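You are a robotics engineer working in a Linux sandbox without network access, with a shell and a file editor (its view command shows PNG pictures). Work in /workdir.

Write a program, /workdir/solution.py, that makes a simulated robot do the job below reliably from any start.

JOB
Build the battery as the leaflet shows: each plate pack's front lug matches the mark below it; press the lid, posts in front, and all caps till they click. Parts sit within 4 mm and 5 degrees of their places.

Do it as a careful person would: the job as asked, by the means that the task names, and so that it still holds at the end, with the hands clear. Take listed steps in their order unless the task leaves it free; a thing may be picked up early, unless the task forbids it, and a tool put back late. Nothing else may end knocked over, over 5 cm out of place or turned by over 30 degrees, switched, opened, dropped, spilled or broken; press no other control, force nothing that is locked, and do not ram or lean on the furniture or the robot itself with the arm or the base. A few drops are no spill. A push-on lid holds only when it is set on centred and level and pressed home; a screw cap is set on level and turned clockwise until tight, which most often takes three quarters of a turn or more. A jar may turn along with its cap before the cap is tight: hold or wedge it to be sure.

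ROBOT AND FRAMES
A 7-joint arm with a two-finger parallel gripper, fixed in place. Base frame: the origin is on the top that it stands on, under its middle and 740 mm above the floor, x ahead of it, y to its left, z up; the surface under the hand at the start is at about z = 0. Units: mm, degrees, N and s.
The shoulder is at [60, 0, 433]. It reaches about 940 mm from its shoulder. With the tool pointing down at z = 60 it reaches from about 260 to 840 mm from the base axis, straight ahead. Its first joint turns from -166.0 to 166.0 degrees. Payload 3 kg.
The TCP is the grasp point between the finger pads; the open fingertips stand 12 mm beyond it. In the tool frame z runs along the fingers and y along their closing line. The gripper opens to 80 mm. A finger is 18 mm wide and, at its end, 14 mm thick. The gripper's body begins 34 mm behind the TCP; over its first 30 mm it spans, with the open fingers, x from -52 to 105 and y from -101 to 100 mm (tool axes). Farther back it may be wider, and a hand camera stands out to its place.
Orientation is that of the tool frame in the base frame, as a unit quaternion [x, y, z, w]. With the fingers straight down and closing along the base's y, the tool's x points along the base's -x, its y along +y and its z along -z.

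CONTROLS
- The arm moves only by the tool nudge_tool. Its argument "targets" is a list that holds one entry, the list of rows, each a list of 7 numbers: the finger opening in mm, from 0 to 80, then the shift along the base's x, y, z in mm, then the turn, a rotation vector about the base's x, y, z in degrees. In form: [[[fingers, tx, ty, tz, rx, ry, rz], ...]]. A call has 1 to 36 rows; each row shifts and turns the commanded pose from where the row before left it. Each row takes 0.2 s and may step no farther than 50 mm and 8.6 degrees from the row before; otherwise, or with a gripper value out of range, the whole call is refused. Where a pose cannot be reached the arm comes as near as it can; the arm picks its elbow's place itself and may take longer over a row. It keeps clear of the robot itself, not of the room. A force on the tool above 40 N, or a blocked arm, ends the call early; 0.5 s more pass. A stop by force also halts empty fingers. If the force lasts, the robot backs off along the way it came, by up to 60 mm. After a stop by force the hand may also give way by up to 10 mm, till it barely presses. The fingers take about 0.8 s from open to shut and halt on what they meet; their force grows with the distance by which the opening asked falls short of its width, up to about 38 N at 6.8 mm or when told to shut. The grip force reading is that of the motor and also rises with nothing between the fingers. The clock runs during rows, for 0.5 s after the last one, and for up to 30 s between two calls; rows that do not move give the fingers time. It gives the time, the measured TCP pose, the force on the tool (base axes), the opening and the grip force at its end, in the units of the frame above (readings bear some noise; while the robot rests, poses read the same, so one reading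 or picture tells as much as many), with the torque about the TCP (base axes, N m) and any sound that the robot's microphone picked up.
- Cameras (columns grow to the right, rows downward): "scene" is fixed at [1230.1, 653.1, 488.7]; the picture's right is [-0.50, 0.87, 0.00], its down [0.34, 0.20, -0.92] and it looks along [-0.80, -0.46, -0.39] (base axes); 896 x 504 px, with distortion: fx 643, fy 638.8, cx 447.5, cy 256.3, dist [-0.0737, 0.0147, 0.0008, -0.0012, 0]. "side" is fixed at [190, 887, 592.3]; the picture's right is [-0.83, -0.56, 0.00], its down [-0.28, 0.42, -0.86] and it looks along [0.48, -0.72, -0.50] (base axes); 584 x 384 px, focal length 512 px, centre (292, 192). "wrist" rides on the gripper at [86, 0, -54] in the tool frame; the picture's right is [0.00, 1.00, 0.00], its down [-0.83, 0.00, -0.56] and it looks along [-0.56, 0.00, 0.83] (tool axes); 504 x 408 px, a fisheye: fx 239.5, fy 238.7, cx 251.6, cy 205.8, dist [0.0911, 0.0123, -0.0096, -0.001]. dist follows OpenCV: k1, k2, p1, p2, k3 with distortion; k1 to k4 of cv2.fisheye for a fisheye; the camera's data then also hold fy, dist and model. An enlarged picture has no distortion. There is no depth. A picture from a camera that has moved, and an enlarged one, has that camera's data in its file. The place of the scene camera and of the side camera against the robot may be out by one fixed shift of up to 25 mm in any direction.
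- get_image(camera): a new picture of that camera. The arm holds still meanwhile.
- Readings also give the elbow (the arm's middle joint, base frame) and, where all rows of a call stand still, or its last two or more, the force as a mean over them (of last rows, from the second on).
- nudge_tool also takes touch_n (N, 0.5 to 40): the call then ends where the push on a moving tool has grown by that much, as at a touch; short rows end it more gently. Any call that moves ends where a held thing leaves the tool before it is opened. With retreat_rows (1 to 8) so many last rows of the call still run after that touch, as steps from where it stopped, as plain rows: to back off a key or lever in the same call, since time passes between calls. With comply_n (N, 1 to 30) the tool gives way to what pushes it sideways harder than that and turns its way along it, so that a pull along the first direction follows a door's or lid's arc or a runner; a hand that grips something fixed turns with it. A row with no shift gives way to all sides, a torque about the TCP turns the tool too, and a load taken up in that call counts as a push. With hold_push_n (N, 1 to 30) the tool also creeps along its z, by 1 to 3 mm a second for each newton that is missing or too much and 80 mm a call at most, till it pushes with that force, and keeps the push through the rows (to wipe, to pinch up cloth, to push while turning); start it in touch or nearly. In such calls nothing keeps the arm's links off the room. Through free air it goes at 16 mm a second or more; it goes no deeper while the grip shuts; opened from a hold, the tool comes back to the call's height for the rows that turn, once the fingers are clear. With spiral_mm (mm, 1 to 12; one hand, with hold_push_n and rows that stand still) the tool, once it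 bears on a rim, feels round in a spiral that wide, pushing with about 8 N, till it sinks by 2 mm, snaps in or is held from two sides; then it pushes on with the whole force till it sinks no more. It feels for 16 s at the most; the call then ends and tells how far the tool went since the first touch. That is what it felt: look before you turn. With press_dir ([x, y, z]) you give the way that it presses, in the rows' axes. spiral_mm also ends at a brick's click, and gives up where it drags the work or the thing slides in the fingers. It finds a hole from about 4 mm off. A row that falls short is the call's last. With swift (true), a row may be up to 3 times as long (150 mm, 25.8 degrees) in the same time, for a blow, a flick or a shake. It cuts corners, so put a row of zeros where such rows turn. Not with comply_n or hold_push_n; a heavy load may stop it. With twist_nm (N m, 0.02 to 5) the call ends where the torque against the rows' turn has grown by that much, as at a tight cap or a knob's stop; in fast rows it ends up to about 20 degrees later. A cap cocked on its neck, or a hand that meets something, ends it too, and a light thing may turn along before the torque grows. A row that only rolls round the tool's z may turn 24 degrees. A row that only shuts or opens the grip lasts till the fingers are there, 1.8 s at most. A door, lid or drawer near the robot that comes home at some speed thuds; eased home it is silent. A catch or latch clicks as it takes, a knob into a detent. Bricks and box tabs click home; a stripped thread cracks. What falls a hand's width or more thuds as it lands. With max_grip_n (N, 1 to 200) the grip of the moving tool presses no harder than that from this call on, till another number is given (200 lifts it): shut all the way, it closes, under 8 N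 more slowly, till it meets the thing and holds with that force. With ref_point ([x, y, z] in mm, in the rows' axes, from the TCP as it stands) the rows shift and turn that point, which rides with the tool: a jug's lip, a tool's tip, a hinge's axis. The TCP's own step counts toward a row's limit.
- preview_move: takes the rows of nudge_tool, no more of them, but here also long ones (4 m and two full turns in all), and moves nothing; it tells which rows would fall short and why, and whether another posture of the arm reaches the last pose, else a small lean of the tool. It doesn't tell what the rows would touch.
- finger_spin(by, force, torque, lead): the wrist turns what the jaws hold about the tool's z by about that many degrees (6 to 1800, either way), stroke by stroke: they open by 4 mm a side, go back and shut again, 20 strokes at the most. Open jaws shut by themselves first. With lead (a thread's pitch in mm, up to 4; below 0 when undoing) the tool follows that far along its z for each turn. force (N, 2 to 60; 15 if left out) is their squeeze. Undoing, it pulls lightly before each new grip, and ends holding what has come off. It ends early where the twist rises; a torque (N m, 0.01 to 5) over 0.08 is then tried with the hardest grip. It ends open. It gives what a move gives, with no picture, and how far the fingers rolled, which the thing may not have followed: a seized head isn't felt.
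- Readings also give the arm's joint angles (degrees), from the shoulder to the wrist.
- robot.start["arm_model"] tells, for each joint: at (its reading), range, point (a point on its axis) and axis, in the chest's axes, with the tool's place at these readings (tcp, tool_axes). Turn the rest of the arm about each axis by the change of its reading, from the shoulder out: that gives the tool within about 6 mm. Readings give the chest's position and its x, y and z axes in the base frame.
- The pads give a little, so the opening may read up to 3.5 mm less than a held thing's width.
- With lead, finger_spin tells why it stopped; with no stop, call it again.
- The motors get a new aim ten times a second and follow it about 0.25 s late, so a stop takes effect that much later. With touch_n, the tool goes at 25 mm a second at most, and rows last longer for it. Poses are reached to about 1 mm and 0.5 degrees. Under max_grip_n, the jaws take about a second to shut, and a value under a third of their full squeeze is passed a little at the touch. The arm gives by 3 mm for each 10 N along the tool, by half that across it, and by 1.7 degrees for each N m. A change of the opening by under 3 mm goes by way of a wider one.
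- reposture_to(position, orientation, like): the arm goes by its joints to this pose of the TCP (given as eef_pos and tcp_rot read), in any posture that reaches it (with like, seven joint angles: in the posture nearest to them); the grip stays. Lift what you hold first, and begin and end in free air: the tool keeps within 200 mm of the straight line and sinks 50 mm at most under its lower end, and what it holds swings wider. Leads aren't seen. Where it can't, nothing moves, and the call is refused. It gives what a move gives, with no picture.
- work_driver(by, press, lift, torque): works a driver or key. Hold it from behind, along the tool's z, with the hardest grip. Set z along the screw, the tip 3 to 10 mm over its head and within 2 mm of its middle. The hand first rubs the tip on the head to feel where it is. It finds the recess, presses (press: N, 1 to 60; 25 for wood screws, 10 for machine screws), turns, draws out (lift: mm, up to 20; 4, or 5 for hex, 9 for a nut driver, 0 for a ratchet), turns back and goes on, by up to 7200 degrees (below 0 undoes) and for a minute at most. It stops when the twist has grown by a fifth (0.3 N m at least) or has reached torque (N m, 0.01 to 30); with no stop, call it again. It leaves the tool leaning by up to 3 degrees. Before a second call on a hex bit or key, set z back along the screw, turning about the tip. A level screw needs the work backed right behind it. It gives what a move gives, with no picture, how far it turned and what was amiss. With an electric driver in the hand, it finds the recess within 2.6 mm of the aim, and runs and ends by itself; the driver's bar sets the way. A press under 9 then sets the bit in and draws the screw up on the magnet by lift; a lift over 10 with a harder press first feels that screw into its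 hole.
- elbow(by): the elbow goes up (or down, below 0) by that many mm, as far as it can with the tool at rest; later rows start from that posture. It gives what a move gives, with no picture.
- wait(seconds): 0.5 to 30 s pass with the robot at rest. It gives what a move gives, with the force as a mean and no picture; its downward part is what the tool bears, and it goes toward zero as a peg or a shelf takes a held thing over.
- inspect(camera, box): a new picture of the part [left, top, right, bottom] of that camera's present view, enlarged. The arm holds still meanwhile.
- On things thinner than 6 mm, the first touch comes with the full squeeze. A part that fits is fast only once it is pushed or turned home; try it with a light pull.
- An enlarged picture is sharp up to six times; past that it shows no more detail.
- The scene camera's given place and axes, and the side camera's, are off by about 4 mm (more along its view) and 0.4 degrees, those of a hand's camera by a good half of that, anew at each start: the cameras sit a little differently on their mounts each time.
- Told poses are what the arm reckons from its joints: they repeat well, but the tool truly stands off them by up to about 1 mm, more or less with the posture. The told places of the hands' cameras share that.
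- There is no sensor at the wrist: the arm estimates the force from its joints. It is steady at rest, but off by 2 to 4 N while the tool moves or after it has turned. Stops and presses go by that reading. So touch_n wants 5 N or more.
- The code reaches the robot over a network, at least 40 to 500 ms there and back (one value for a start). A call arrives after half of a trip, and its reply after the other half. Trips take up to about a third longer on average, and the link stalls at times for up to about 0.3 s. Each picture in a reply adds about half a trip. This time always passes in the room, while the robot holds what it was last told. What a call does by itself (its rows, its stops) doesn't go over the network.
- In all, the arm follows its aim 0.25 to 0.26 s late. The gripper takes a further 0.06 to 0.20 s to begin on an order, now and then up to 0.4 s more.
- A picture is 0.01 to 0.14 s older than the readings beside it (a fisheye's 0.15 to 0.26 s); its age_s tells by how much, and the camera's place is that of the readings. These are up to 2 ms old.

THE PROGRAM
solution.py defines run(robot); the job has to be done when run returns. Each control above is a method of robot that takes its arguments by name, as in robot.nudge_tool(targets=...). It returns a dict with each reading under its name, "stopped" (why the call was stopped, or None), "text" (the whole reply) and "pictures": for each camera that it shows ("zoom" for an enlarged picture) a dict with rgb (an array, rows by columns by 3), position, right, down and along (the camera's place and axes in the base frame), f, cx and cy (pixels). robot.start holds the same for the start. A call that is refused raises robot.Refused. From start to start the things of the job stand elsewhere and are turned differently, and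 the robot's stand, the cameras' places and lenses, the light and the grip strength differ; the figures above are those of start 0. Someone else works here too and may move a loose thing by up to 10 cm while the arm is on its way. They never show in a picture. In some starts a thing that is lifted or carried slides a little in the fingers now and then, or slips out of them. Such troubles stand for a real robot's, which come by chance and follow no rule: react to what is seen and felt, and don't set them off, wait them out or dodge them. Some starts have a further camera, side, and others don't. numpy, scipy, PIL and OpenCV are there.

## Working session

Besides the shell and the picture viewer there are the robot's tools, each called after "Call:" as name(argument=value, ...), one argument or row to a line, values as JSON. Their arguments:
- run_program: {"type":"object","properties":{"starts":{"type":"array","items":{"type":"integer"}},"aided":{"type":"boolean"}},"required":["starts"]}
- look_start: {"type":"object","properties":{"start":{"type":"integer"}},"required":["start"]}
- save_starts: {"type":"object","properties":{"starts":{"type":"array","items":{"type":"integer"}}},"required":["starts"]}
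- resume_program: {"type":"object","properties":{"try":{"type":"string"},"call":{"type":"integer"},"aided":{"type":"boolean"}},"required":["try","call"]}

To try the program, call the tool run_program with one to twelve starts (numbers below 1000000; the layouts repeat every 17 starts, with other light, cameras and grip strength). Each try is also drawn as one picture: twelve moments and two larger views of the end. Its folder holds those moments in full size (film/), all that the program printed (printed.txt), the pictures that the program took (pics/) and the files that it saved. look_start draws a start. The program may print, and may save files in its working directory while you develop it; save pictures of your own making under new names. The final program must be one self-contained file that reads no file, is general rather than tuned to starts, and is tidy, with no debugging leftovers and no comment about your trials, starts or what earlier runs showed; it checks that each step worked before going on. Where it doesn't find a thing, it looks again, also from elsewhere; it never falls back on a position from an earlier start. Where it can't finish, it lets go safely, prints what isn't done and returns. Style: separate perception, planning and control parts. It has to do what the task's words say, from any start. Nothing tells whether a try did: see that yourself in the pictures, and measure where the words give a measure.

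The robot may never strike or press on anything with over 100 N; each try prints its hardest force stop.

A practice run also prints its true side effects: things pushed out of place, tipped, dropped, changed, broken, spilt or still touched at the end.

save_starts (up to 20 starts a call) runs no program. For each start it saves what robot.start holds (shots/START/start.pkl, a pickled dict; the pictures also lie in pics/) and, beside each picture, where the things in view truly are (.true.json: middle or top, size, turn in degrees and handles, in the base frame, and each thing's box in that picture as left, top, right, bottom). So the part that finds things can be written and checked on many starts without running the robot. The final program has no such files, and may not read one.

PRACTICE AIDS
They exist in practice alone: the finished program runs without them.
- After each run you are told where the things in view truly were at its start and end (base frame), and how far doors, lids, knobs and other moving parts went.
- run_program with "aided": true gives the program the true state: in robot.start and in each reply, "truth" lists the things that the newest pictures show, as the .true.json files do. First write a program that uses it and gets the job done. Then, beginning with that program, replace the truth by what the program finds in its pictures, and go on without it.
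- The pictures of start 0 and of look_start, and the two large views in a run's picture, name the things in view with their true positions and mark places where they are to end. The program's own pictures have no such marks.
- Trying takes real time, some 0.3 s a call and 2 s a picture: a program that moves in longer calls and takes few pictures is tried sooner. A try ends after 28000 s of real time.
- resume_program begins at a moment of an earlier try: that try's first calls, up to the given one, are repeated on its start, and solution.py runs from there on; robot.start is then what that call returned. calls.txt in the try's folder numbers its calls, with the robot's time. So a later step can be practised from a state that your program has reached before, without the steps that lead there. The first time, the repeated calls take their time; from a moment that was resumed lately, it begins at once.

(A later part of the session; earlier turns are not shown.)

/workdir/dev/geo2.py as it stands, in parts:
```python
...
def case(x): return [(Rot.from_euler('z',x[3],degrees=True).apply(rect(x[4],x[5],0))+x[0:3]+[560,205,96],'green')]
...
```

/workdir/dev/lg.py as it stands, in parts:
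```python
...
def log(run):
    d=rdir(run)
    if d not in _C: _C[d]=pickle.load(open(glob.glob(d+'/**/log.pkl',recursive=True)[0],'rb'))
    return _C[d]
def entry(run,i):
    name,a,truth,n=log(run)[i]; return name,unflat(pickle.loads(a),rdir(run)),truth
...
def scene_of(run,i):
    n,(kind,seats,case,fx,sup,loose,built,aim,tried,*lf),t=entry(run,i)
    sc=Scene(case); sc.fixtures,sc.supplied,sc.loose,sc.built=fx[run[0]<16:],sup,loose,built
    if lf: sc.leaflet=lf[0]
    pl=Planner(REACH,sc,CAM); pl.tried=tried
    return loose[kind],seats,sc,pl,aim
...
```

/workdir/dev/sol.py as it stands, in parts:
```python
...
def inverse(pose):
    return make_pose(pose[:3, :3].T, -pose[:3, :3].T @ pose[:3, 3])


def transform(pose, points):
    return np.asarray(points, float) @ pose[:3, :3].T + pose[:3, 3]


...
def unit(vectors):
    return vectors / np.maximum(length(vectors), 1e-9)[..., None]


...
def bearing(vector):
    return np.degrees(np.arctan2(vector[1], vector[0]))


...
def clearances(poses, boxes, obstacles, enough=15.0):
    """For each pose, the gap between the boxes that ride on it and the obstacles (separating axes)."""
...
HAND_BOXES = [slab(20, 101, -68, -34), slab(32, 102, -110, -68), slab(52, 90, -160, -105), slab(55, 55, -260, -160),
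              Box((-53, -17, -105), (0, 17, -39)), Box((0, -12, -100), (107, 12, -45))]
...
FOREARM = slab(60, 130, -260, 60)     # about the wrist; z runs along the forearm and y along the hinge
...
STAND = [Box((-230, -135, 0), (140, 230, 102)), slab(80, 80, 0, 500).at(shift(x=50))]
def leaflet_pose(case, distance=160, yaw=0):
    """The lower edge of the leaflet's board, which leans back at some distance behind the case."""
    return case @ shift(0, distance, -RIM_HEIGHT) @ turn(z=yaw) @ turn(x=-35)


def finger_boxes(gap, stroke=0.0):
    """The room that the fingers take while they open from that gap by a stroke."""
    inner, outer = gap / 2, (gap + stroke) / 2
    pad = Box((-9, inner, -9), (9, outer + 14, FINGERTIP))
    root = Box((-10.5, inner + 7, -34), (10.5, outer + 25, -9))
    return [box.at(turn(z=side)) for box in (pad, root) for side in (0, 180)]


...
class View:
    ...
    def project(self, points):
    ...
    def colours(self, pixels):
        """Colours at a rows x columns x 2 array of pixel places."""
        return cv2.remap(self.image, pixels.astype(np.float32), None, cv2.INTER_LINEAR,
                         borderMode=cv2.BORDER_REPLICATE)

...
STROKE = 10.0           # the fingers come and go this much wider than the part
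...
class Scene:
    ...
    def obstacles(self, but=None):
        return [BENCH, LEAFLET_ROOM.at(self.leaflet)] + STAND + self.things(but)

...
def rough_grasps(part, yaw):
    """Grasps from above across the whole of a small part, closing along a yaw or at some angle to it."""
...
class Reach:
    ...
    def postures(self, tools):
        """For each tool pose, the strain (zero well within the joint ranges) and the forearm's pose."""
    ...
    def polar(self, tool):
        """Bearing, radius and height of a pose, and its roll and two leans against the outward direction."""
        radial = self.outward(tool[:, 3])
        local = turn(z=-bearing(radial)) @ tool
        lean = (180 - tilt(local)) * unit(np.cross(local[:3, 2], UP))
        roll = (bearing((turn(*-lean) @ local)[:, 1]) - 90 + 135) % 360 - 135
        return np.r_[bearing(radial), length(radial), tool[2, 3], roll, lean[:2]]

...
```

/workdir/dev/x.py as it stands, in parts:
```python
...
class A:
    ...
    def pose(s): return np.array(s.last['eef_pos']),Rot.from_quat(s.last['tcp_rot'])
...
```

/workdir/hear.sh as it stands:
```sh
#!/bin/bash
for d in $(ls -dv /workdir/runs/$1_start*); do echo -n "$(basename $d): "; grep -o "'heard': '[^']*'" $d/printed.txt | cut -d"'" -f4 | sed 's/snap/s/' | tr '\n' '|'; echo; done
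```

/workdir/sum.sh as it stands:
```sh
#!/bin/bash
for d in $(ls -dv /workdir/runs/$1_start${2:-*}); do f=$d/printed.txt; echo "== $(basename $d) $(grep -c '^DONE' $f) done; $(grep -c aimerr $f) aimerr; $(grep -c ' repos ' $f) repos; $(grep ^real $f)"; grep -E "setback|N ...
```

```bash
cd /workdir && W=130 H=70 ./sum.sh 032 | grep -v -E "setback: dropped|fit_fallen|CHOSE" ; ./hear.sh 032
```

```text
== 032_start10 12 done; 1 aimerr; 17 repos; real 547 cpu 95
DROP vent cap at [ 39. 19. 180.]
DROP vent cap at [ 40. -15. 180.]
setback: no vent cap is in sight and within reach
setback: no vent cap is in sight and within reach
setback: no vent cap is in sight and within reach
Not done, because no vent cap is in sight and within reach. Still to fit: 1 x vent cap, 1 x plus post cap.
== 032_start53 12 done; 7 aimerr; 33 repos; real 1014 cpu 239
 #150 t297.6 n19 [682.9, 271.6, 174.6] F[0.2, -0.1, -2.2] g0.0/33.9 stopped in row 12: the held thing left the tool; 
setback: the arm was stopped on its way
DROP lid at [-79. -28. 155.]
DROP vent cap at [171. -9. 167.]
 #335 t663.6 n17 [542.1, 195.8, 193.2] F[2.0, 0.7, -0.8] g0.0/34.1 stopped in row 16: the held thing left the tool; 
setback: the arm was stopped on its way
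NOPLAN[90] (1s) vent cap at [181. -79. 9.] tilt 89 to 94
NOPLAN[96] (0s) vent cap at [181. -79. 9.] tilt 89 to 94
NOPLAN[102] (0s) vent cap at [181. -79. 9.] tilt 89 to 94
DROP vent cap at [ 7. -51. 207.]
NOPLAN[113] (0s) vent cap at [ 30. -65. 8.] tilt 88 to -164
NOPLAN[114] (0s) vent cap at [ 30. -65. 8.] tilt 88 to -164
SHOVE True by [19. 5. 0.] turn 1 (8s)
NOPLAN[118] (0s) vent cap at [ 34. -64. 8.] tilt 90 to -168
NOPLAN[119] (0s) vent cap at [ 34. -64. 8.] tilt 90 to -168
SHOVE True by [30. 0. 0.] turn 1 (9s)
NOPLAN[123] (0s) vent cap at [ 49. -64. 8.] tilt 90 to -175
NOPLAN[124] (0s) vent cap at [ 49. -64. 8.] tilt 90 to -175
SHOVE True by [-19. 5. 0.] turn -1 (8s)
NOPLAN[128] (0s) vent cap at [ 49. -64. 8.] tilt 91 to -175
NOPLAN[129] (0s) vent cap at [ 49. -64. 8.] tilt 91 to -175
SHOVE True by [-19. 5. 0.] turn -1 (9s)
NOPLAN[133] (0s) vent cap at [ 49. -64. 8.] tilt 90 to -175
NOPLAN[134] (0s) vent cap at [ 49. -64. 8.] tilt 90 to -175
SHOVE True by [-19. 5. 0.] turn -1 (11s)
NOPLAN[138] (0s) vent cap at [ 49. -64. 8.] tilt 89 to -175
NOPLAN[139] (0s) vent cap at [ 49. -64. 8.] tilt 89 to -175
SHOVE True by [-19. 5. 0.] turn -1 (8s)
NOPLAN[143] (0s) vent cap at [ 49. -64. 8.] tilt 91 to -176
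NOPLAN[144] (0s) vent cap at [ 49. -64. 8.] tilt 91 to -176
SHOVE True by [-19. 5. 0.] turn -1 (9s)
NOPLAN[148] (0s) vent cap at [ 49. -64. 8.] tilt 89 to -175
NOPLAN[149] (0s) vent cap at [ 49. -64. 8.] tilt 89 to -175
SHOVE True by [20. 0. 0.] turn 1 (9s)
NOPLAN[153] (0s) vent cap at [ 50. -63. 8.] tilt 91 to -175
NOPLAN[154] (0s) vent cap at [ 50. -63. 8.] tilt 91 to -175
SHOVE True by [-20. 0. 0.] turn -1 (9s)
NOPLAN[158] (0s) vent cap at [ 37. -64. 8.] tilt 88 to -161
NOPLAN[159] (0s) vent cap at [ 37. -64. 8.] tilt 88 to -161
SHOVE True by [19. 5. 0.] turn 1 (8s)
NOPLAN[163] (0s) vent cap at [ 60. -63. 8.] tilt 90 to -174
NOPLAN[164] (0s) vent cap at [ 60. -63. 8.] tilt 90 to -174
SHOVE True by [-20. 0. 0.] turn -1 (8s)
setback: the vent cap could not be fitted in many tries
Not done, because the vent cap could not be fitted in many tries. Still to fit: 1 x vent cap, 1 x plus post cap.
== 032_start55 13 done; 1 aimerr; 37 repos; real 896 cpu 197
DROP plate pack at [-147. 52. 182.]
setback: the plate pack has turned too far in the fingers
DROP plate pack at [174. 100. 151.]
DROP plate pack at [ 12. -0. 179.]
DROP vent cap at [ 61. 28. 172.]
DROP vent cap at [224. -54. 117.]
DROP vent cap at [264. -53. 148.]
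DROP plus post cap at [-16. -44. 177.]
DROP pulled
== 032_start57 6 done; 0 aimerr; 39 repos; real 859 cpu 248
DROP plate pack at [135. 50. 181.]
NOPLAN[43] (0s) plate pack at [127. 54. 36.] tilt 93 to -173
 #156 t336.8 n36 [435.5, 126.7, 58.8] F[-0.4, -2.1, 0.7] g0.0/0.1 stopped in row 10: the force on the tool passed its limit at 40 
SHOVE True by [-65. 113. 0.] turn 0 (10s)
NOPLAN[47] (0s) plate pack at [115. 67. 32.] tilt 92 to -151
SHOVE True by [-31. 116. 0.] turn 0 (8s)
NOPLAN[51] (0s) plate pack at [104. 82. 26.] tilt 87 to -135
SHOVE True by [-21. 21. 0.] turn 0 (3s)
NOPLAN[55] (0s) plate pack at [90. 91. 23.] tilt 77 to -120
 #242 t575.6 n33 [468.2, 102.1, 45.8] F[0.1, 0.9, 0.0] g0.0/0.1 stopped in row 3: the force on the tool passed its limit at 40 N (
SHOVE True by [-95. 55. 0.] turn 0 (9s)
NOPLAN[59] (0s) plate pack at [86. 91. 23.] tilt 77 to -114
 #272 t656.4 n27 [471.8, 102.1, 44.4] F[-0.7, 0.0, -1.2] g0.0/0.0 stopped in row 3: the force on the tool passed its limit at 40 N
SHOVE True by [-78. 45. 0.] turn 0 (9s)
NOPLAN[63] (0s) plate pack at [82. 93. 21.] tilt 75 to -106
SHOVE True by [-78. 45. 0.] turn 0 (9s)
DROP lid at [ 17. -13. 158.]
setback: no lid is in sight and within reach
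Not done, because no lid is in sight and within reach. Still to fit: 1 x lid, 6 x vent cap, 1 x plus post cap.
== 032_start58 12 done; 0 aimerr; 38 repos; real 811 cpu 238
DROP plate pack at [ 64. 28. 181.]
setback: the plate pack has turned too far in the fingers
NOPLAN[69] (1s) vent cap at [263. -33. 28.] tilt 90 to -165
DROP vent cap at [ 61. 28. 172.]
NOPLAN[78] (2s) vent cap at [ 31. 116. 8.] tilt 92 to 125
NOPLAN[79] (2s) vent cap at [262. -33. 27.] tilt 91 to -165
NOPLAN[85] (1s) vent cap at [ 31. 116. 8.] tilt 92 to 125
NOPLAN[86] (1s) vent cap at [262. -33. 27.] tilt 91 to -165
NOPLAN[92] (1s) vent cap at [ 31. 116. 8.] tilt 92 to 125
NOPLAN[98] (1s) vent cap at [ 31. 116. 8.] tilt 92 to 125
NOPLAN[104] (0s) vent cap at [ 31. 116. 8.] tilt 92 to 125
DROP vent cap at [291. -74. 131.]
NOPLAN[111] (1s) vent cap at [ 31. 116. 8.] tilt 92 to 125
NOPLAN[117] (1s) vent cap at [ 31. 116. 8.] tilt 92 to 125
NOPLAN[123] (0s) vent cap at [ 31. 116. 8.] tilt 92 to 125
NOPLAN[124] (0s) vent cap at [ 31. 116. 8.] tilt 92 to 125
SHOVE False by [0. 0. 0.] turn 0 (12s)
setback: no vent cap is in sight and within reach
NOPLAN[127] (0s) vent cap at [ 31. 116. 8.] tilt 92 to 125
NOPLAN[128] (0s) vent cap at [ 31. 116. 8.] tilt 92 to 125
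SHOVE False by [0. 0. 0.] turn 0 (8s)
setback: no vent cap is in sight and within reach
NOPLAN[131] (0s) vent cap at [ 31. 116. 8.] tilt 92 to 125
NOPLAN[132] (0s) vent cap at [ 31. 116. 8.] tilt 92 to 125
SHOVE False by [0. 0. 0.] turn 0 (7s)
setback: no vent cap is in sight and within reach
Not done, because no vent cap is in sight and within reach. Still to fit: 1 x vent cap, 1 x plus post cap.
032_start10: s|s|s|thud|s|s|s|
032_start53: thud|s|thud|s|s|s|thud|s|s|thud|
032_start55: thud|thud|s|s|s|s|s|s|s|thud|s|pop|s|
032_start57: thud|
032_start58: thud|s|thud|s|s|s|s|s|
```

View /workdir/runs/032_start57/film.png

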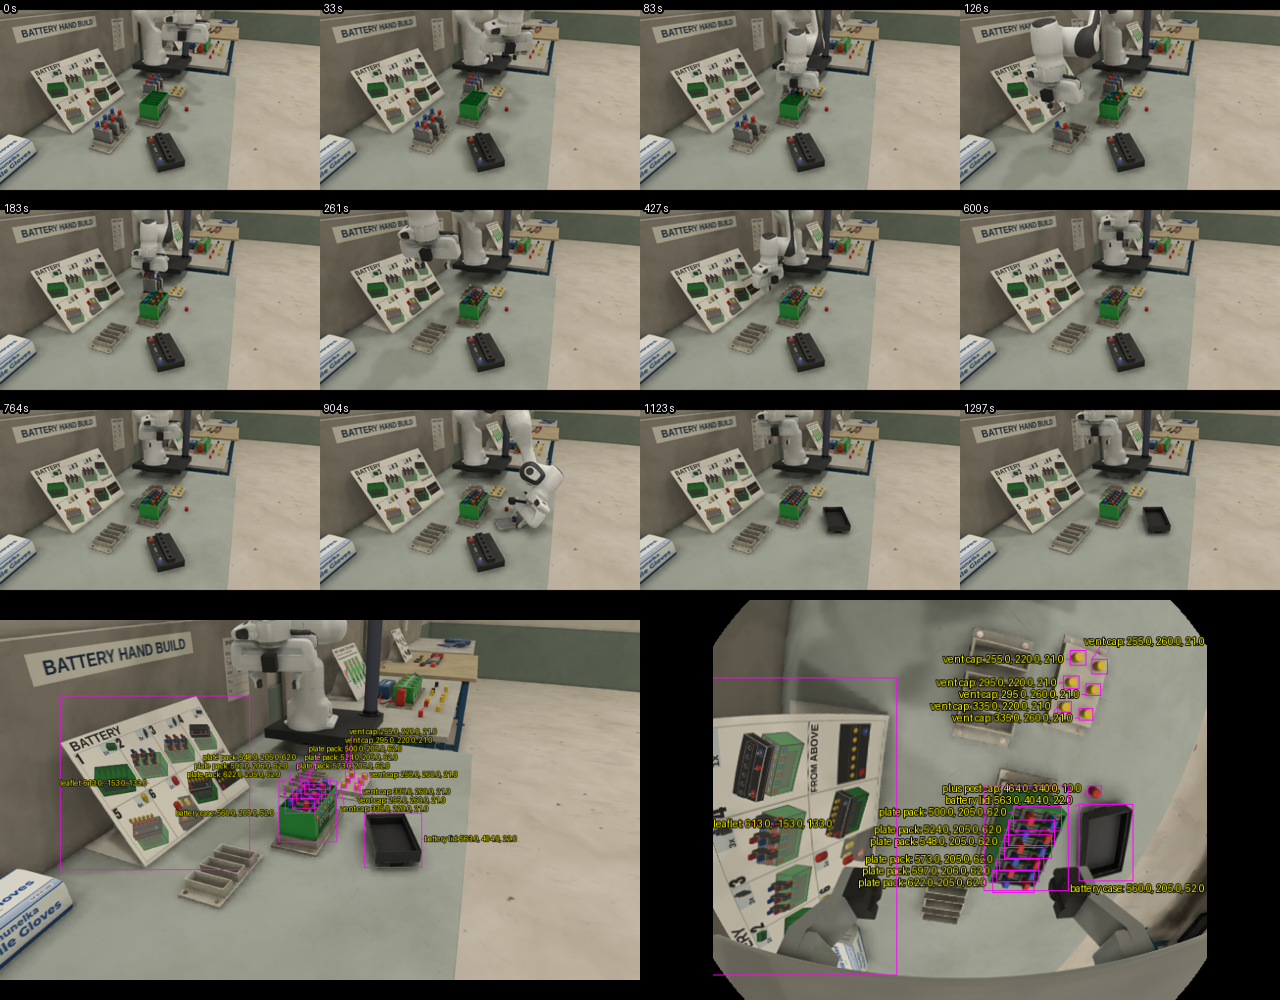

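```bash
cd /workdir && cat dev/lg.py dev/t12.py dev/ed.py; grep -l "left the tool" runs/0{23,25,27,30}_start*/printed.txt | wc -l; grep -h "left the tool\|slipped out" runs/0{23,25,27,30}_start*/printed.txt | cut -c1-90
```

```text
import sys,pickle,glob; sys.path.insert(0,'/workdir/dev')
from sol import *
import sol
from PIL import Image
np.set_printoptions(precision=2,suppress=True,linewidth=200)
KINDS={k.name:k for k in (PACK,LID,VENT_CAP,POST_CAP)}
def rdir(run): return f'/workdir/runs/{run[0]:03d}_start{run[1]}'
def unflat(a,d):
    if isinstance(a,list): return [unflat(b,d) for b in a]
    if isinstance(a,dict):
        if 'View' in a:
            v=View.__new__(View); v.__dict__.update(a['View']); v.screens=unflat(v.screens,d)
            k=sum(1 for l in open(d+'/calls.txt') if int(l.split()[0])<=v.n and l.split()[-1] in ('get_image','inspect')); fs=[f for f in sorted(glob.glob(f'{d}/pics/*.png'),key=lambda f:int(f.split('/')[-1].split('_')[0])) if '/000_' not in f][k-1:]
            v.file=fs[0]; v.image=np.asarray(Image.open(fs[0]).convert('RGB'),np.float32)*v.gains; return v
        if 'Box' in a: return Box(*a['Box'])
        if 'Shape' in a: return CASE_SHAPE if a['Shape']=='case' else LID.shape
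        if 'Kind' in a: return KINDS[a['Kind']]
        if 'Part' in a: return Part(KINDS[a['Part'][0]],a['Part'][1])
    return a
_C={}
def log(run):
    d=rdir(run)
    if d not in _C: _C[d]=pickle.load(open(glob.glob(d+'/**/log.pkl',recursive=True)[0],'rb'))
    return _C[d]
def entry(run,i):
    name,a,truth,n=log(run)[i]; return name,unflat(pickle.loads(a),rdir(run)),truth
def draw(view,items,scale=1.5,reach=4):
    im=np.clip(view.image,0,255).astype(np.uint8); im=cv2.resize(im,None,fx=scale,fy=scale,interpolation=cv2.INTER_CUBIC)
    for shape,pose in items:
        for pts,nor,sort in edge_probes(view,shape,pose):
            px=view.project(transform(pose,pts)); d,s=find_edges(view,px,nor,sort,reach)
            for p,dd,ss in zip(px,d,s):
                c=(0,255,0) if ss and abs(dd)<1.5 else (255,160,0) if ss else (255,0,255)
                cv2.circle(im,tuple(((p+.5)*scale*16-8).astype(int)),22,c,-1,cv2.LINE_AA,4)
    return im
def save(ims,name,cols=None):
    cols=cols or len(ims); h=max(i.shape[0] for i in ims); w=max(i.shape[1] for i in ims)
    out=np.zeros((h*((len(ims)+cols-1)//cols),w*cols,3),np.uint8)
    for k,i in enumerate(ims): out[k//cols*h:k//cols*h+i.shape[0],k%cols*w:k%cols*w+i.shape[1]]=i
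    Image.fromarray(out).save('/workdir/pics/'+name)
START=pickle.load(open('/workdir/shots/0/start.pkl','rb')); REACH=Reach(START)
CAM=inverse(make_pose(Rotation.from_quat(START['tcp_rot']).as_matrix(),START['eef_pos']))@View(START['pictures']['wrist']).pose
def scene_of(run,i):
    n,(kind,seats,case,fx,sup,loose,built,aim,tried,*lf),t=entry(run,i)
    sc=Scene(case); sc.fixtures,sc.supplied,sc.loose,sc.built=fx[run[0]<16:],sup,loose,built
    if lf: sc.leaflet=lf[0]
    pl=Planner(REACH,sc,CAM); pl.tried=tried
    return loose[kind],seats,sc,pl,aim
def show(t):
    g=t.grasp
    return f"w{g.width} p{g.point} cost {g.cost:.0f} take {REACH.polar(t.source @ g.take).round()} {'seat' if t.rest is None else 'REST %.0f' % tilt(t.rest)} {REACH.polar(t.target @ g.hold).round()}"
def why(pl,part,n=12):
    obs=pl.scene.obstacles(part); G=grasps_of(part.kind); rows=[]
    for spin in part.kind.spins:
      for g in G:
        T=part.pose@spin@g.take
        if T[2,2]<-.35 and abs(T[2,1])<.5:
            f=clearances(T[None],finger_boxes(g.width,STROKE),obs)[0]
            if f>0.4: rows.append((g.width,g.point,round(g.cost),REACH.polar(T).round(),round(f,1),round(clearances(T[None],HAND_BOXES,obs)[0],1),REACH.postures(T[None])[0][0].round()))
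    print(len(rows))
    for r in sorted(rows,key=lambda r:-r[5])[:n]: print(*r)
import os; os.environ['OMP_NUM_THREADS']='1'; os.environ['OPENBLAS_NUM_THREADS']='1'
from lg import *
from multiprocessing import Pool
RUNS=[(30,46),(30,49),(27,44),(30,41),(30,47),(27,45)]
def make(seed):
    rng=np.random.default_rng(seed); run=RUNS[[0,0,0,1,2,3,4,5][seed%8]]
    idx=[i for i,e in enumerate(log(run)) if e[0]=='choose' and scene_of(run,i)[0].kind is VENT_CAP][-1]
    part,seats,sc,pl,aim=scene_of(run,idx); sc.fixtures=[b.at(sc.case) for b in CASE_JIG]+sc.fixtures[2:]; pl.tried=[]
    obs=sc.obstacles(part)[1:]; core=[slab(6.5,6.5,10,26),slab(4,4,0,10)]
    while True:
        P=sc.case@shift(rng.uniform(-150,330),rng.uniform(-130,170),-96+7.5)@turn(z=rng.uniform(0,360))@turn(y=90)@shift(z=-13)
        if clearances(P[None],core,obs)[0]<=0: continue
        d=P[:3,1]*rng.choice([-1,1]); Ps=np.array([shift(*d*k)@P for k in range(0,100)]); ok=clearances(Ps,core,obs)>0
        if ok.all(): continue
        part.pose=Ps[ok.argmin()-1]; return part,seats,sc,pl,aim,run
def job(seed):
    part,seats,sc,pl,aim,run=make(seed); out=[]
    at=lambda: f"{transform(inverse(sc.case),part.middle)[:2].round()}@{bearing((inverse(sc.case)@part.pose)[:,2]):.0f}"
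    for k in range(5):
        out.append(at())
        if next(pl.rescues(part),None) or next(pl.transfers(part,seats),None): return seed,run,'ok',out
        s=pl.shoves(part)
        if not s: return seed,run,'FAIL',out+[str(part.middle.round())]
        pl.tried.append(s[0].tool); part.pose=s[0].outcome
    return seed,run,'LOOP',out
if __name__=='__main__':
    seeds=eval(sys.argv[1])
    with Pool(os.cpu_count()) as p: R=p.map(job,seeds,1)
    print(len(R),'direct',sum(r[2]=='ok' and len(r[3])==1 for r in R),'shoved',sum(r[2]=='ok' and len(r[3])>1 for r in R))
    for r in R:
        if r[2]!='ok': print(r[0],r[1],r[2],*r[3])
def sub(f,a,b,n=1):
    f='/workdir/src/'+f; s=open(f).read(); assert s.count(a)>=1,(f,a); open(f,'w').write(s.replace(a,b,n))
def between(f,a,b,new):
    """replace from the start of a up to (not including) b"""
    f='/workdir/src/'+f; s=open(f).read(); i=s.index(a); j=s.index(b,i+1) if b else len(s); open(f,'w').write(s[:i]+new+s[j:])
4
  #91 t168.1 nudge n7 [728.2, 311.4, 135.3] F[-0.9, 2.0, -1.1] g0.0/17.4 q[23, 56, 1, 75, 
setback: the plate pack slipped out
  #398 t726.8 nudge n18 [356.1, 69.9, 192.0] F[2.3, -1.1, 0.1] g0.0/16.1 q[29, -4, -17, 16
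  #258 t489.4 nudge n19 [434.9, 233.6, 191.7] F[0.3, -1.6, -0.7] g0.0/31.4 q[34, 10, -2, 1
  #257 t442.4 nudge n19 [532.0, 208.8, 192.0] F[-0.3, 0.6, 0.7] g0.0/31.7 q[28, 19, -4, 13
  #365 t650.1 nudge n36 [439.2, 376.2, 185.6] F[0.9, -0.6, 0.7] g0.0/31.6 q[38, 44, 6, 89,
  #91 t150.2 nudge n10 [446.0, 153.8, 228.7] F[1.2, -1.8, -0.6] g0.0/32.6 q[28, 1, -6, 153
  #269 t455.2 nudge n17 [524.1, 207.9, 192.3] F[-0.2, 0.0, 0.5] g0.0/32.5 q[18, 18, 5, 135
```

```bash
cd /workdir/dev && cat > t13.py <<'E'
from lg import *
import time
run=(32,53)
part,seats,sc,pl,aim=scene_of(run,114)
obs=sc.obstacles(part); C=inverse(sc.case)
print(transform(C,part.middle), [ (p.kind.name,transform(C,p.middle).round()) for p in sc.loose])
for extra in [(), ((-7,9,16),(7,9,16)), ((-9,8,16),(9,8,16)),((-7,6,16),(7,6,16))]:
    sol.PAD_SPOTS=((0, 6, 0), (0, 8, 4), (-4, 8, 9), (4, 8, 9))+extra
    G=rough_grasps(part,bearing(sc.case[:,0]))
    T=np.array([part.pose@g.take for g in G])
    f=np.array([clearances(t[None],finger_boxes(g.width,STROKE),obs)[0] for t,g in zip(T,G)])
    h=clearances(T,HAND_BOXES,obs); s=REACH.postures(T)[0]
    o=np.argsort(-np.minimum(h-2.5,f-0.4))[:4]
    print(extra)
    for i in o: print('  ',G[i].width,round(G[i].cost),f[i].round(1),h[i].round(1),s[i].round(),(C@T[i])[:3,3].round(1),(C@T[i])[:3,2].round(2))
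E
python3 t13.py; grep -n -A14 "NOPLAN\[114\]" ../runs/032_start53/printed.txt | cut -c1-170; grep -n -A12 "NOPLAN\[124\]" ../runs/032_start53/printed.txt | cut -c1-170
```

```text
[ 29.81 -65.45 -87.74] [('vent cap', array([ 30., -65., -88.])), ('plus post cap', array([  21., -171.,  -86.]))]
()
   28 28 -0.0 -0.4 2.0 [ 30.6 -67.6 -78.8] [-0.26  0.46 -0.85]
   28 25 0.6 -0.6 20.0 [ 29.4 -65.1 -79.8] [ 0.    0.14 -0.99]
   28 25 0.6 -0.6 1.0 [ 29.4 -65.1 -79.8] [ 0.    0.14 -0.99]
   28 21 0.3 -0.9 20.0 [ 29.4 -64.9 -81.8] [ 0.    0.14 -0.99]
((-7, 9, 16), (7, 9, 16))
   27 51 -1.0 -0.2 1.0 [ 26.8 -73.7 -82.4] [ 0.11  0.39 -0.91]
   27 51 -1.0 -0.2 15.0 [ 26.8 -73.7 -82.4] [ 0.11  0.39 -0.91]
   28 35 -2.2 -0.3 2.0 [ 30.4 -67.2 -76.4] [-0.32  0.56 -0.77]
   28 28 -0.0 -0.4 2.0 [ 30.6 -67.6 -78.8] [-0.26  0.46 -0.85]
((-9, 8, 16), (9, 8, 16))
   28 28 -0.0 -0.4 2.0 [ 30.6 -67.6 -78.8] [-0.26  0.46 -0.85]
   28 25 0.6 -0.6 20.0 [ 29.4 -65.1 -79.8] [ 0.    0.14 -0.99]
   28 25 0.6 -0.6 1.0 [ 29.4 -65.1 -79.8] [ 0.    0.14 -0.99]
   28 37 -2.7 -0.5 inf [ 29.4 -75.5 -84.1] [ 0.    0.41 -0.91]
((-7, 6, 16), (7, 6, 16))
   28 28 -0.0 -0.4 2.0 [ 30.6 -67.6 -78.8] [-0.26  0.46 -0.85]
   28 25 0.6 -0.6 20.0 [ 29.4 -65.1 -79.8] [ 0.    0.14 -0.99]
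   28 25 0.6 -0.6 1.0 [ 29.4 -65.1 -79.8] [ 0.    0.14 -0.99]
   27 51 -1.1 -0.8 1.0 [ 29.8 -62.6 -78.6] [ 0.17  0.62 -0.77]
486:NOPLAN[114] (0s) vent cap at [ 30. -65.   8.] tilt 88 to -164
487-  #460 t930.2 nudge n14 [561.0, 290.8, 214.5] F[0.7, -0.4, 1.4] g79.5/0.1 q[31, 35, 4, 99, -22, 71, -206] e[268, 135, 645]   
488-  #461 t932.0 nudge n1 [561.0, 290.9, 214.3] F[1.0, -0.9, 1.1] g0.0/34.2 q[31, 35, 4, 99, -22, 71, -206] e[269, 136, 644]   
489-  #462 t934.3 nudge n7 [561.2, 290.6, 53.4] F[-0.1, 0.4, 2.0] g0.0/34.3 q[32, 54, 3, 93, -25, 59, -202] e[314, 166, 551]   
490-  #463 t937.3 nudge n11 [561.4, 290.9, 21.5] F[0.3, -0.7, 0.1] g0.0/34.1 q[32, 58, 3, 90, -25, 58, -201] e[322, 170, 526]   
491-  #464 t939.6 nudge n7 [538.3, 285.1, 22.3] F[1.6, 1.9, 1.3] g0.0/34.5 q[32, 55, 3, 96, -26, 55, -199] e[317, 168, 542]   
492-  #465 t941.5 nudge n5 [537.6, 284.8, 46.7] F[-0.2, -0.7, 0.7] g0.0/33.8 q[32, 52, 2, 98, -25, 56, -200] e[310, 167, 562]   
493-SHOVE True by [19.  5.  0.] turn 1 (8s)
494-  #466 t949.7 nudge n36 [708.4, 159.4, 285.1] F[-0.8, 1.2, -1.0] g0.0/33.7 q[34, 43, -27, 79, 14, 78, -45] e[303, 121, 614]   
495-  #467 t952.1 nudge n8 [739.0, 125.1, 300.2] F[-0.4, 0.6, -2.5] g0.0/33.9 q[31, 47, -31, 70, 21, 83, -10] e[321, 109, 595]   
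496-  #468 t954.2 repos n0 [738.8, 124.8, 299.6] F[0.7, -0.2, -3.2] g0.0/34.0 q[8, 43, 2, 71, -1, 80, 0] e[332, 45, 608]   
497-  #469 t956.0 nudge n1 [738.8, 124.9, 299.5] F[0.6, -0.5, -3.1] g79.9/0.1 q[9, 43, 2, 71, -1, 80, 0] e[332, 45, 608]   
498-  #471 t959.1 nudge n8 [693.9, 273.5, 300.3] F[0.6, -0.8, -2.7] g79.9/0.1 q[18, 43, 6, 71, -4, 80, 2] e[318, 98, 607]   
499-  #473 t962.0 nudge n8 [560.1, 334.5, 299.5] F[-0.4, 0.5, -1.1] g79.9/0.0 q[23, 26, 11, 100, -5, 69, 3] e[247, 100, 680]   
500-  #475 t965.6 nudge n11 [329.8, 315.6, 299.4] F[0.1, 1.0, -1.2] g79.9/0.1 q[29, -3, 20, 141, 1, 56, 0] e[98, 54, 752]   
535:NOPLAN[124] (0s) vent cap at [ 49. -64.   8.] tilt 90 to -175
536-  #515 t1068.5 nudge n12 [489.1, 291.2, 214.4] F[0.7, 0.1, 0.4] g79.9/0.0 q[43, 33, 2, 106, -32, 80, -26] e[234, 169, 651]   
537-  #516 t1070.1 nudge n1 [489.0, 291.1, 214.2] F[0.2, 0.4, 0.8] g0.0/33.8 q[43, 33, 2, 106, -32, 80, -26] e[234, 169, 651]   
538-  #517 t1072.4 nudge n7 [489.2, 290.6, 52.7] F[0.6, 0.8, 0.3] g0.0/33.4 q[44, 54, 0, 98, -34, 69, -21] e[277, 213, 552]   
539-  #518 t1075.5 nudge n11 [489.0, 290.8, 20.6] F[-0.1, -0.7, -0.2] g0.0/34.2 q[44, 58, 0, 94, -34, 68, -20] e[283, 219, 527]   
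540-  #519 t1077.8 nudge n7 [512.3, 284.7, 21.0] F[-2.3, 0.0, 0.1] g0.0/34.0 q[43, 60, -1, 91, -34, 69, -22] e[290, 216, 519]   
541-  #520 t1079.6 nudge n5 [512.2, 285.1, 46.0] F[0.5, -0.6, -0.8] g0.0/34.1 q[43, 56, 0, 94, -34, 70, -22] e[285, 210, 539]   
542-SHOVE True by [-19.   5.   0.] turn -1 (8s)
543-  #521 t1084.7 nudge n21 [738.9, 125.0, 299.6] F[1.6, -0.3, -1.8] g0.0/34.4 q[15, 43, -7, 71, 4, 80, -2] e[329, 64, 607]   
544-  #522 t1086.4 nudge n1 [738.8, 125.2, 299.4] F[1.8, -0.8, -1.5] g79.9/0.1 q[15, 43, -7, 71, 4, 80, -2] e[329, 64, 607]   
545-  #524 t1089.5 nudge n8 [693.5, 273.6, 300.2] F[1.0, -1.0, -2.9] g79.9/0.0 q[25, 43, -2, 71, 1, 80, 0] e[311, 112, 607]   
546-  #526 t1092.5 nudge n8 [559.9, 335.0, 299.8] F[2.2, -1.1, -1.9] g79.9/0.1 q[34, 25, 0, 100, 0, 69, 0] e[235, 118, 681]   
547-  #528 t1096.2 nudge n11 [330.0, 315.6, 299.6] F[1.0, -0.3, -2.4] g79.9/0.0 q[40, -2, 8, 141, 0, 57, 0] e[101, 52, 753]   
```

```bash
cd /workdir/dev && grep -E "locate_leaflet" ../runs/032_start58/printed.txt | cut -c1-100 | uniq -f3 | head -5; cat > t13.py <<'E'
from lg import *
run=(32,58)
part,seats,sc,pl,aim=scene_of(run,124)
obs=sc.obstacles(part); C=inverse(sc.case)
print(transform(C,part.middle), (C@sc.leaflet)[:3,3],bearing((C@sc.leaflet)[:,0]))
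G=rough_grasps(part,bearing(sc.case[:,0]))
T=np.array([part.pose@g.take for g in G])
f=np.array([clearances(t[None],finger_boxes(g.width,STROKE),obs)[0] for t,g in zip(T,G)])
H=np.array([[clearances(T,[b],[o]) for o in obs] for b in HAND_BOXES]); h=H.min((0,1)); s,fa=REACH.postures(T)
fo=clearances(fa,[FOREARM],[b for b in obs if b not in STAND])
o=np.argsort(-np.minimum(h-2.5,(f-0.4)*10))[:10]
for i in o: print('  ',G[i].width,round(G[i].cost),f[i].round(1),h[i].round(1),np.unravel_index(H[...,i].argmin(),H.shape[:2]),s[i].round(),fo[i].round(),(C@T[i])[:3,3].round(1),(C@T[i])[:3,2].round(2),(C@T[i])[:3,0].round(2),REACH.polar(T[i])[3].round())
E
python3 t13.py | sed 's/np.int64//g'
```

```text
locate_leaflet[6] @28 (0.0s) [-113. -113.  -96.    0.    0.    0.]
[ 31.44 115.75 -88.29] [  0. 160. -96.] -6.769485436242807e-16
   23 42 2.5 -5.0 ((5), (1)) 2.0 -2.0 [ 30.1 112.9 -80.4] [ 0.    0.14 -0.99] [0.   0.99 0.14] 84.0
   23 47 1.9 -6.1 ((2), (75)) 2.0 1.0 [ 30.1 108.9 -80.9] [ 0.    0.14 -0.99] [0.   0.99 0.14] 83.0
   23 38 0.5 -6.3 ((5), (1)) 2.0 -3.0 [ 30.1 113.1 -82.4] [ 0.    0.14 -0.99] [0.   0.99 0.14] 84.0
   26 43 2.5 -6.7 ((2), (75)) 2.0 1.0 [ 29.9 113.8 -80.4] [ 0.04  0.13 -0.99] [0.26 0.96 0.14] 69.0
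   26 48 1.9 -7.2 ((2), (75)) 2.0 4.0 [ 28.9 110.  -80.9] [ 0.04  0.13 -0.99] [0.26 0.96 0.14] 68.0
   19 35 1.9 -7.2 ((2), (75)) 3.0 -1.0 [ 30.3 114.4 -80.9] [-0.04  0.13 -0.99] [-0.26  0.96  0.14] 99.0
   23 47 3.1 -7.9 ((5), (1)) 2.0 -4.0 [ 30.1 116.8 -79.8] [ 0.    0.14 -0.99] [0.   0.99 0.14] 84.0
   26 48 3.1 -8.3 ((5), (1)) 2.0 -1.0 [ 31.  117.6 -79.8] [ 0.04  0.13 -0.99] [0.26 0.96 0.14] 69.0
   26 39 0.5 -8.7 ((2), (75)) 2.0 -0.0 [ 30.  114.1 -82.4] [ 0.04  0.13 -0.99] [0.26 0.96 0.14] 69.0
   19 30 2.5 -9.1 ((5), (1)) 3.0 -4.0 [ 29.2 118.2 -80.4] [-0.04  0.13 -0.99] [-0.26  0.96  0.14] 99.0
```

```bash
cd /workdir/dev && cat > t14.py <<'E'
from lg import *
for run in [(32,58),(32,55),(32,57),(32,53),(32,10)]+[(31,int(d.split('start')[1])) for d in sorted(glob.glob('../runs/031_start*'))]:
    L=log(run); i=[i for i,e in enumerate(L) if e[0]=='locate_leaflet'][0]
    n,(views,case,*_),t=entry(run,i)
    lf=[x for e in L for x in e[2] if x['name']=='leaflet'][0]
    sheet = np.array([[(x, 0, z) for x in range(-150, 151, 3)] for z in range(12, 170, 3)], float)
    def agreement(pose):
        points = transform(pose, sheet.reshape(-1, 3))
        prints = [np.log(view.colours(view.project(points).reshape(len(sheet), -1, 2)) + 30) for view in views]
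        details = unit(np.array([(cv2.blur(image, (3, 3)) - cv2.blur(image, (13, 13))).ravel() for image in prints]))
        return np.sort(np.triu(details @ details.T, 1).ravel())[-3:].mean()
    c=transform(inverse(case),lf['centre']); yaw=(lf['yaw']-bearing(case[:,0])+180)%360-180
    A={p:agreement(leaflet_pose(case,*p)) for p in product(range(140,330,4),range(int(yaw)-4,int(yaw)+5,2))}
    b=max(A,key=A.get)
    print(run,'true mid',c[:2].round(),round(yaw),'size',lf.get('size'),'best',b,round(A[b],2),'diff',round(c[1]-b[0]),'assumed',round(agreement(leaflet_pose(case)),2))
E
python3 t14.py
```

```text
(32, 58) true mid [-106.  277.] -2 size [420.0, 193.0, 265.0] best (168, -4) 0.75 diff 109 assumed 0.69
(32, 55) true mid [-12. 305.] -5 size [420.0, 193.0, 265.0] best (196, -4) 0.68 diff 109 assumed 0.17
(32, 57) true mid [-53. 359.] -2 size [420.0, 193.0, 265.0] best (248, -1) 0.66 diff 111 assumed 0.08
(32, 53) true mid [-40. 350.] -4 size [420.0, 193.0, 265.0] best (240, -5) 0.7 diff 110 assumed 0.08
(32, 10) true mid [-122.  315.] -8 size [420.0, 193.0, 265.0] best (192, -9) 0.79 diff 123 assumed 0.27
(31, 52) true mid [-100.  346.] 6 size [420.0, 193.0, 265.0] best (252, 9) 0.76 diff 94 assumed 0.1
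(31, 53) true mid [-40. 350.] -4 size [420.0, 193.0, 265.0] best (240, -5) 0.7 diff 110 assumed 0.08
(31, 55) true mid [-12. 305.] -5 size [420.0, 193.0, 265.0] best (196, -4) 0.69 diff 109 assumed 0.18
(31, 56) true mid [-18. 303.] 5 size [420.0, 193.0, 265.0] best (196, 6) 0.72 diff 107 assumed 0.27
(31, 57) true mid [-53. 359.] -2 size [420.0, 193.0, 265.0] best (248, -1) 0.67 diff 111 assumed 0.08
(31, 58) true mid [-105.  277.] -2 size [420.0, 193.0, 265.0] best (168, -6) 0.72 diff 109 assumed 0.68
(31, 59) true mid [ 19. 351.] 3 size [420.0, 193.0, 265.0] best (240, 3) 0.64 diff 111 assumed 0.08
(31, 60) true mid [ 64. 288.] 2 size [420.0, 193.0, 265.0] best (176, 3) 0.71 diff 112 assumed 0.4
(31, 61) true mid [-121.  316.] -8 size [420.0, 193.0, 265.0] best (192, -7) 0.79 diff 124 assumed 0.27
(31, 62) true mid [-46. 303.] -10 size [420.0, 193.0, 265.0] best (184, -10) 0.67 diff 119 assumed 0.39
```

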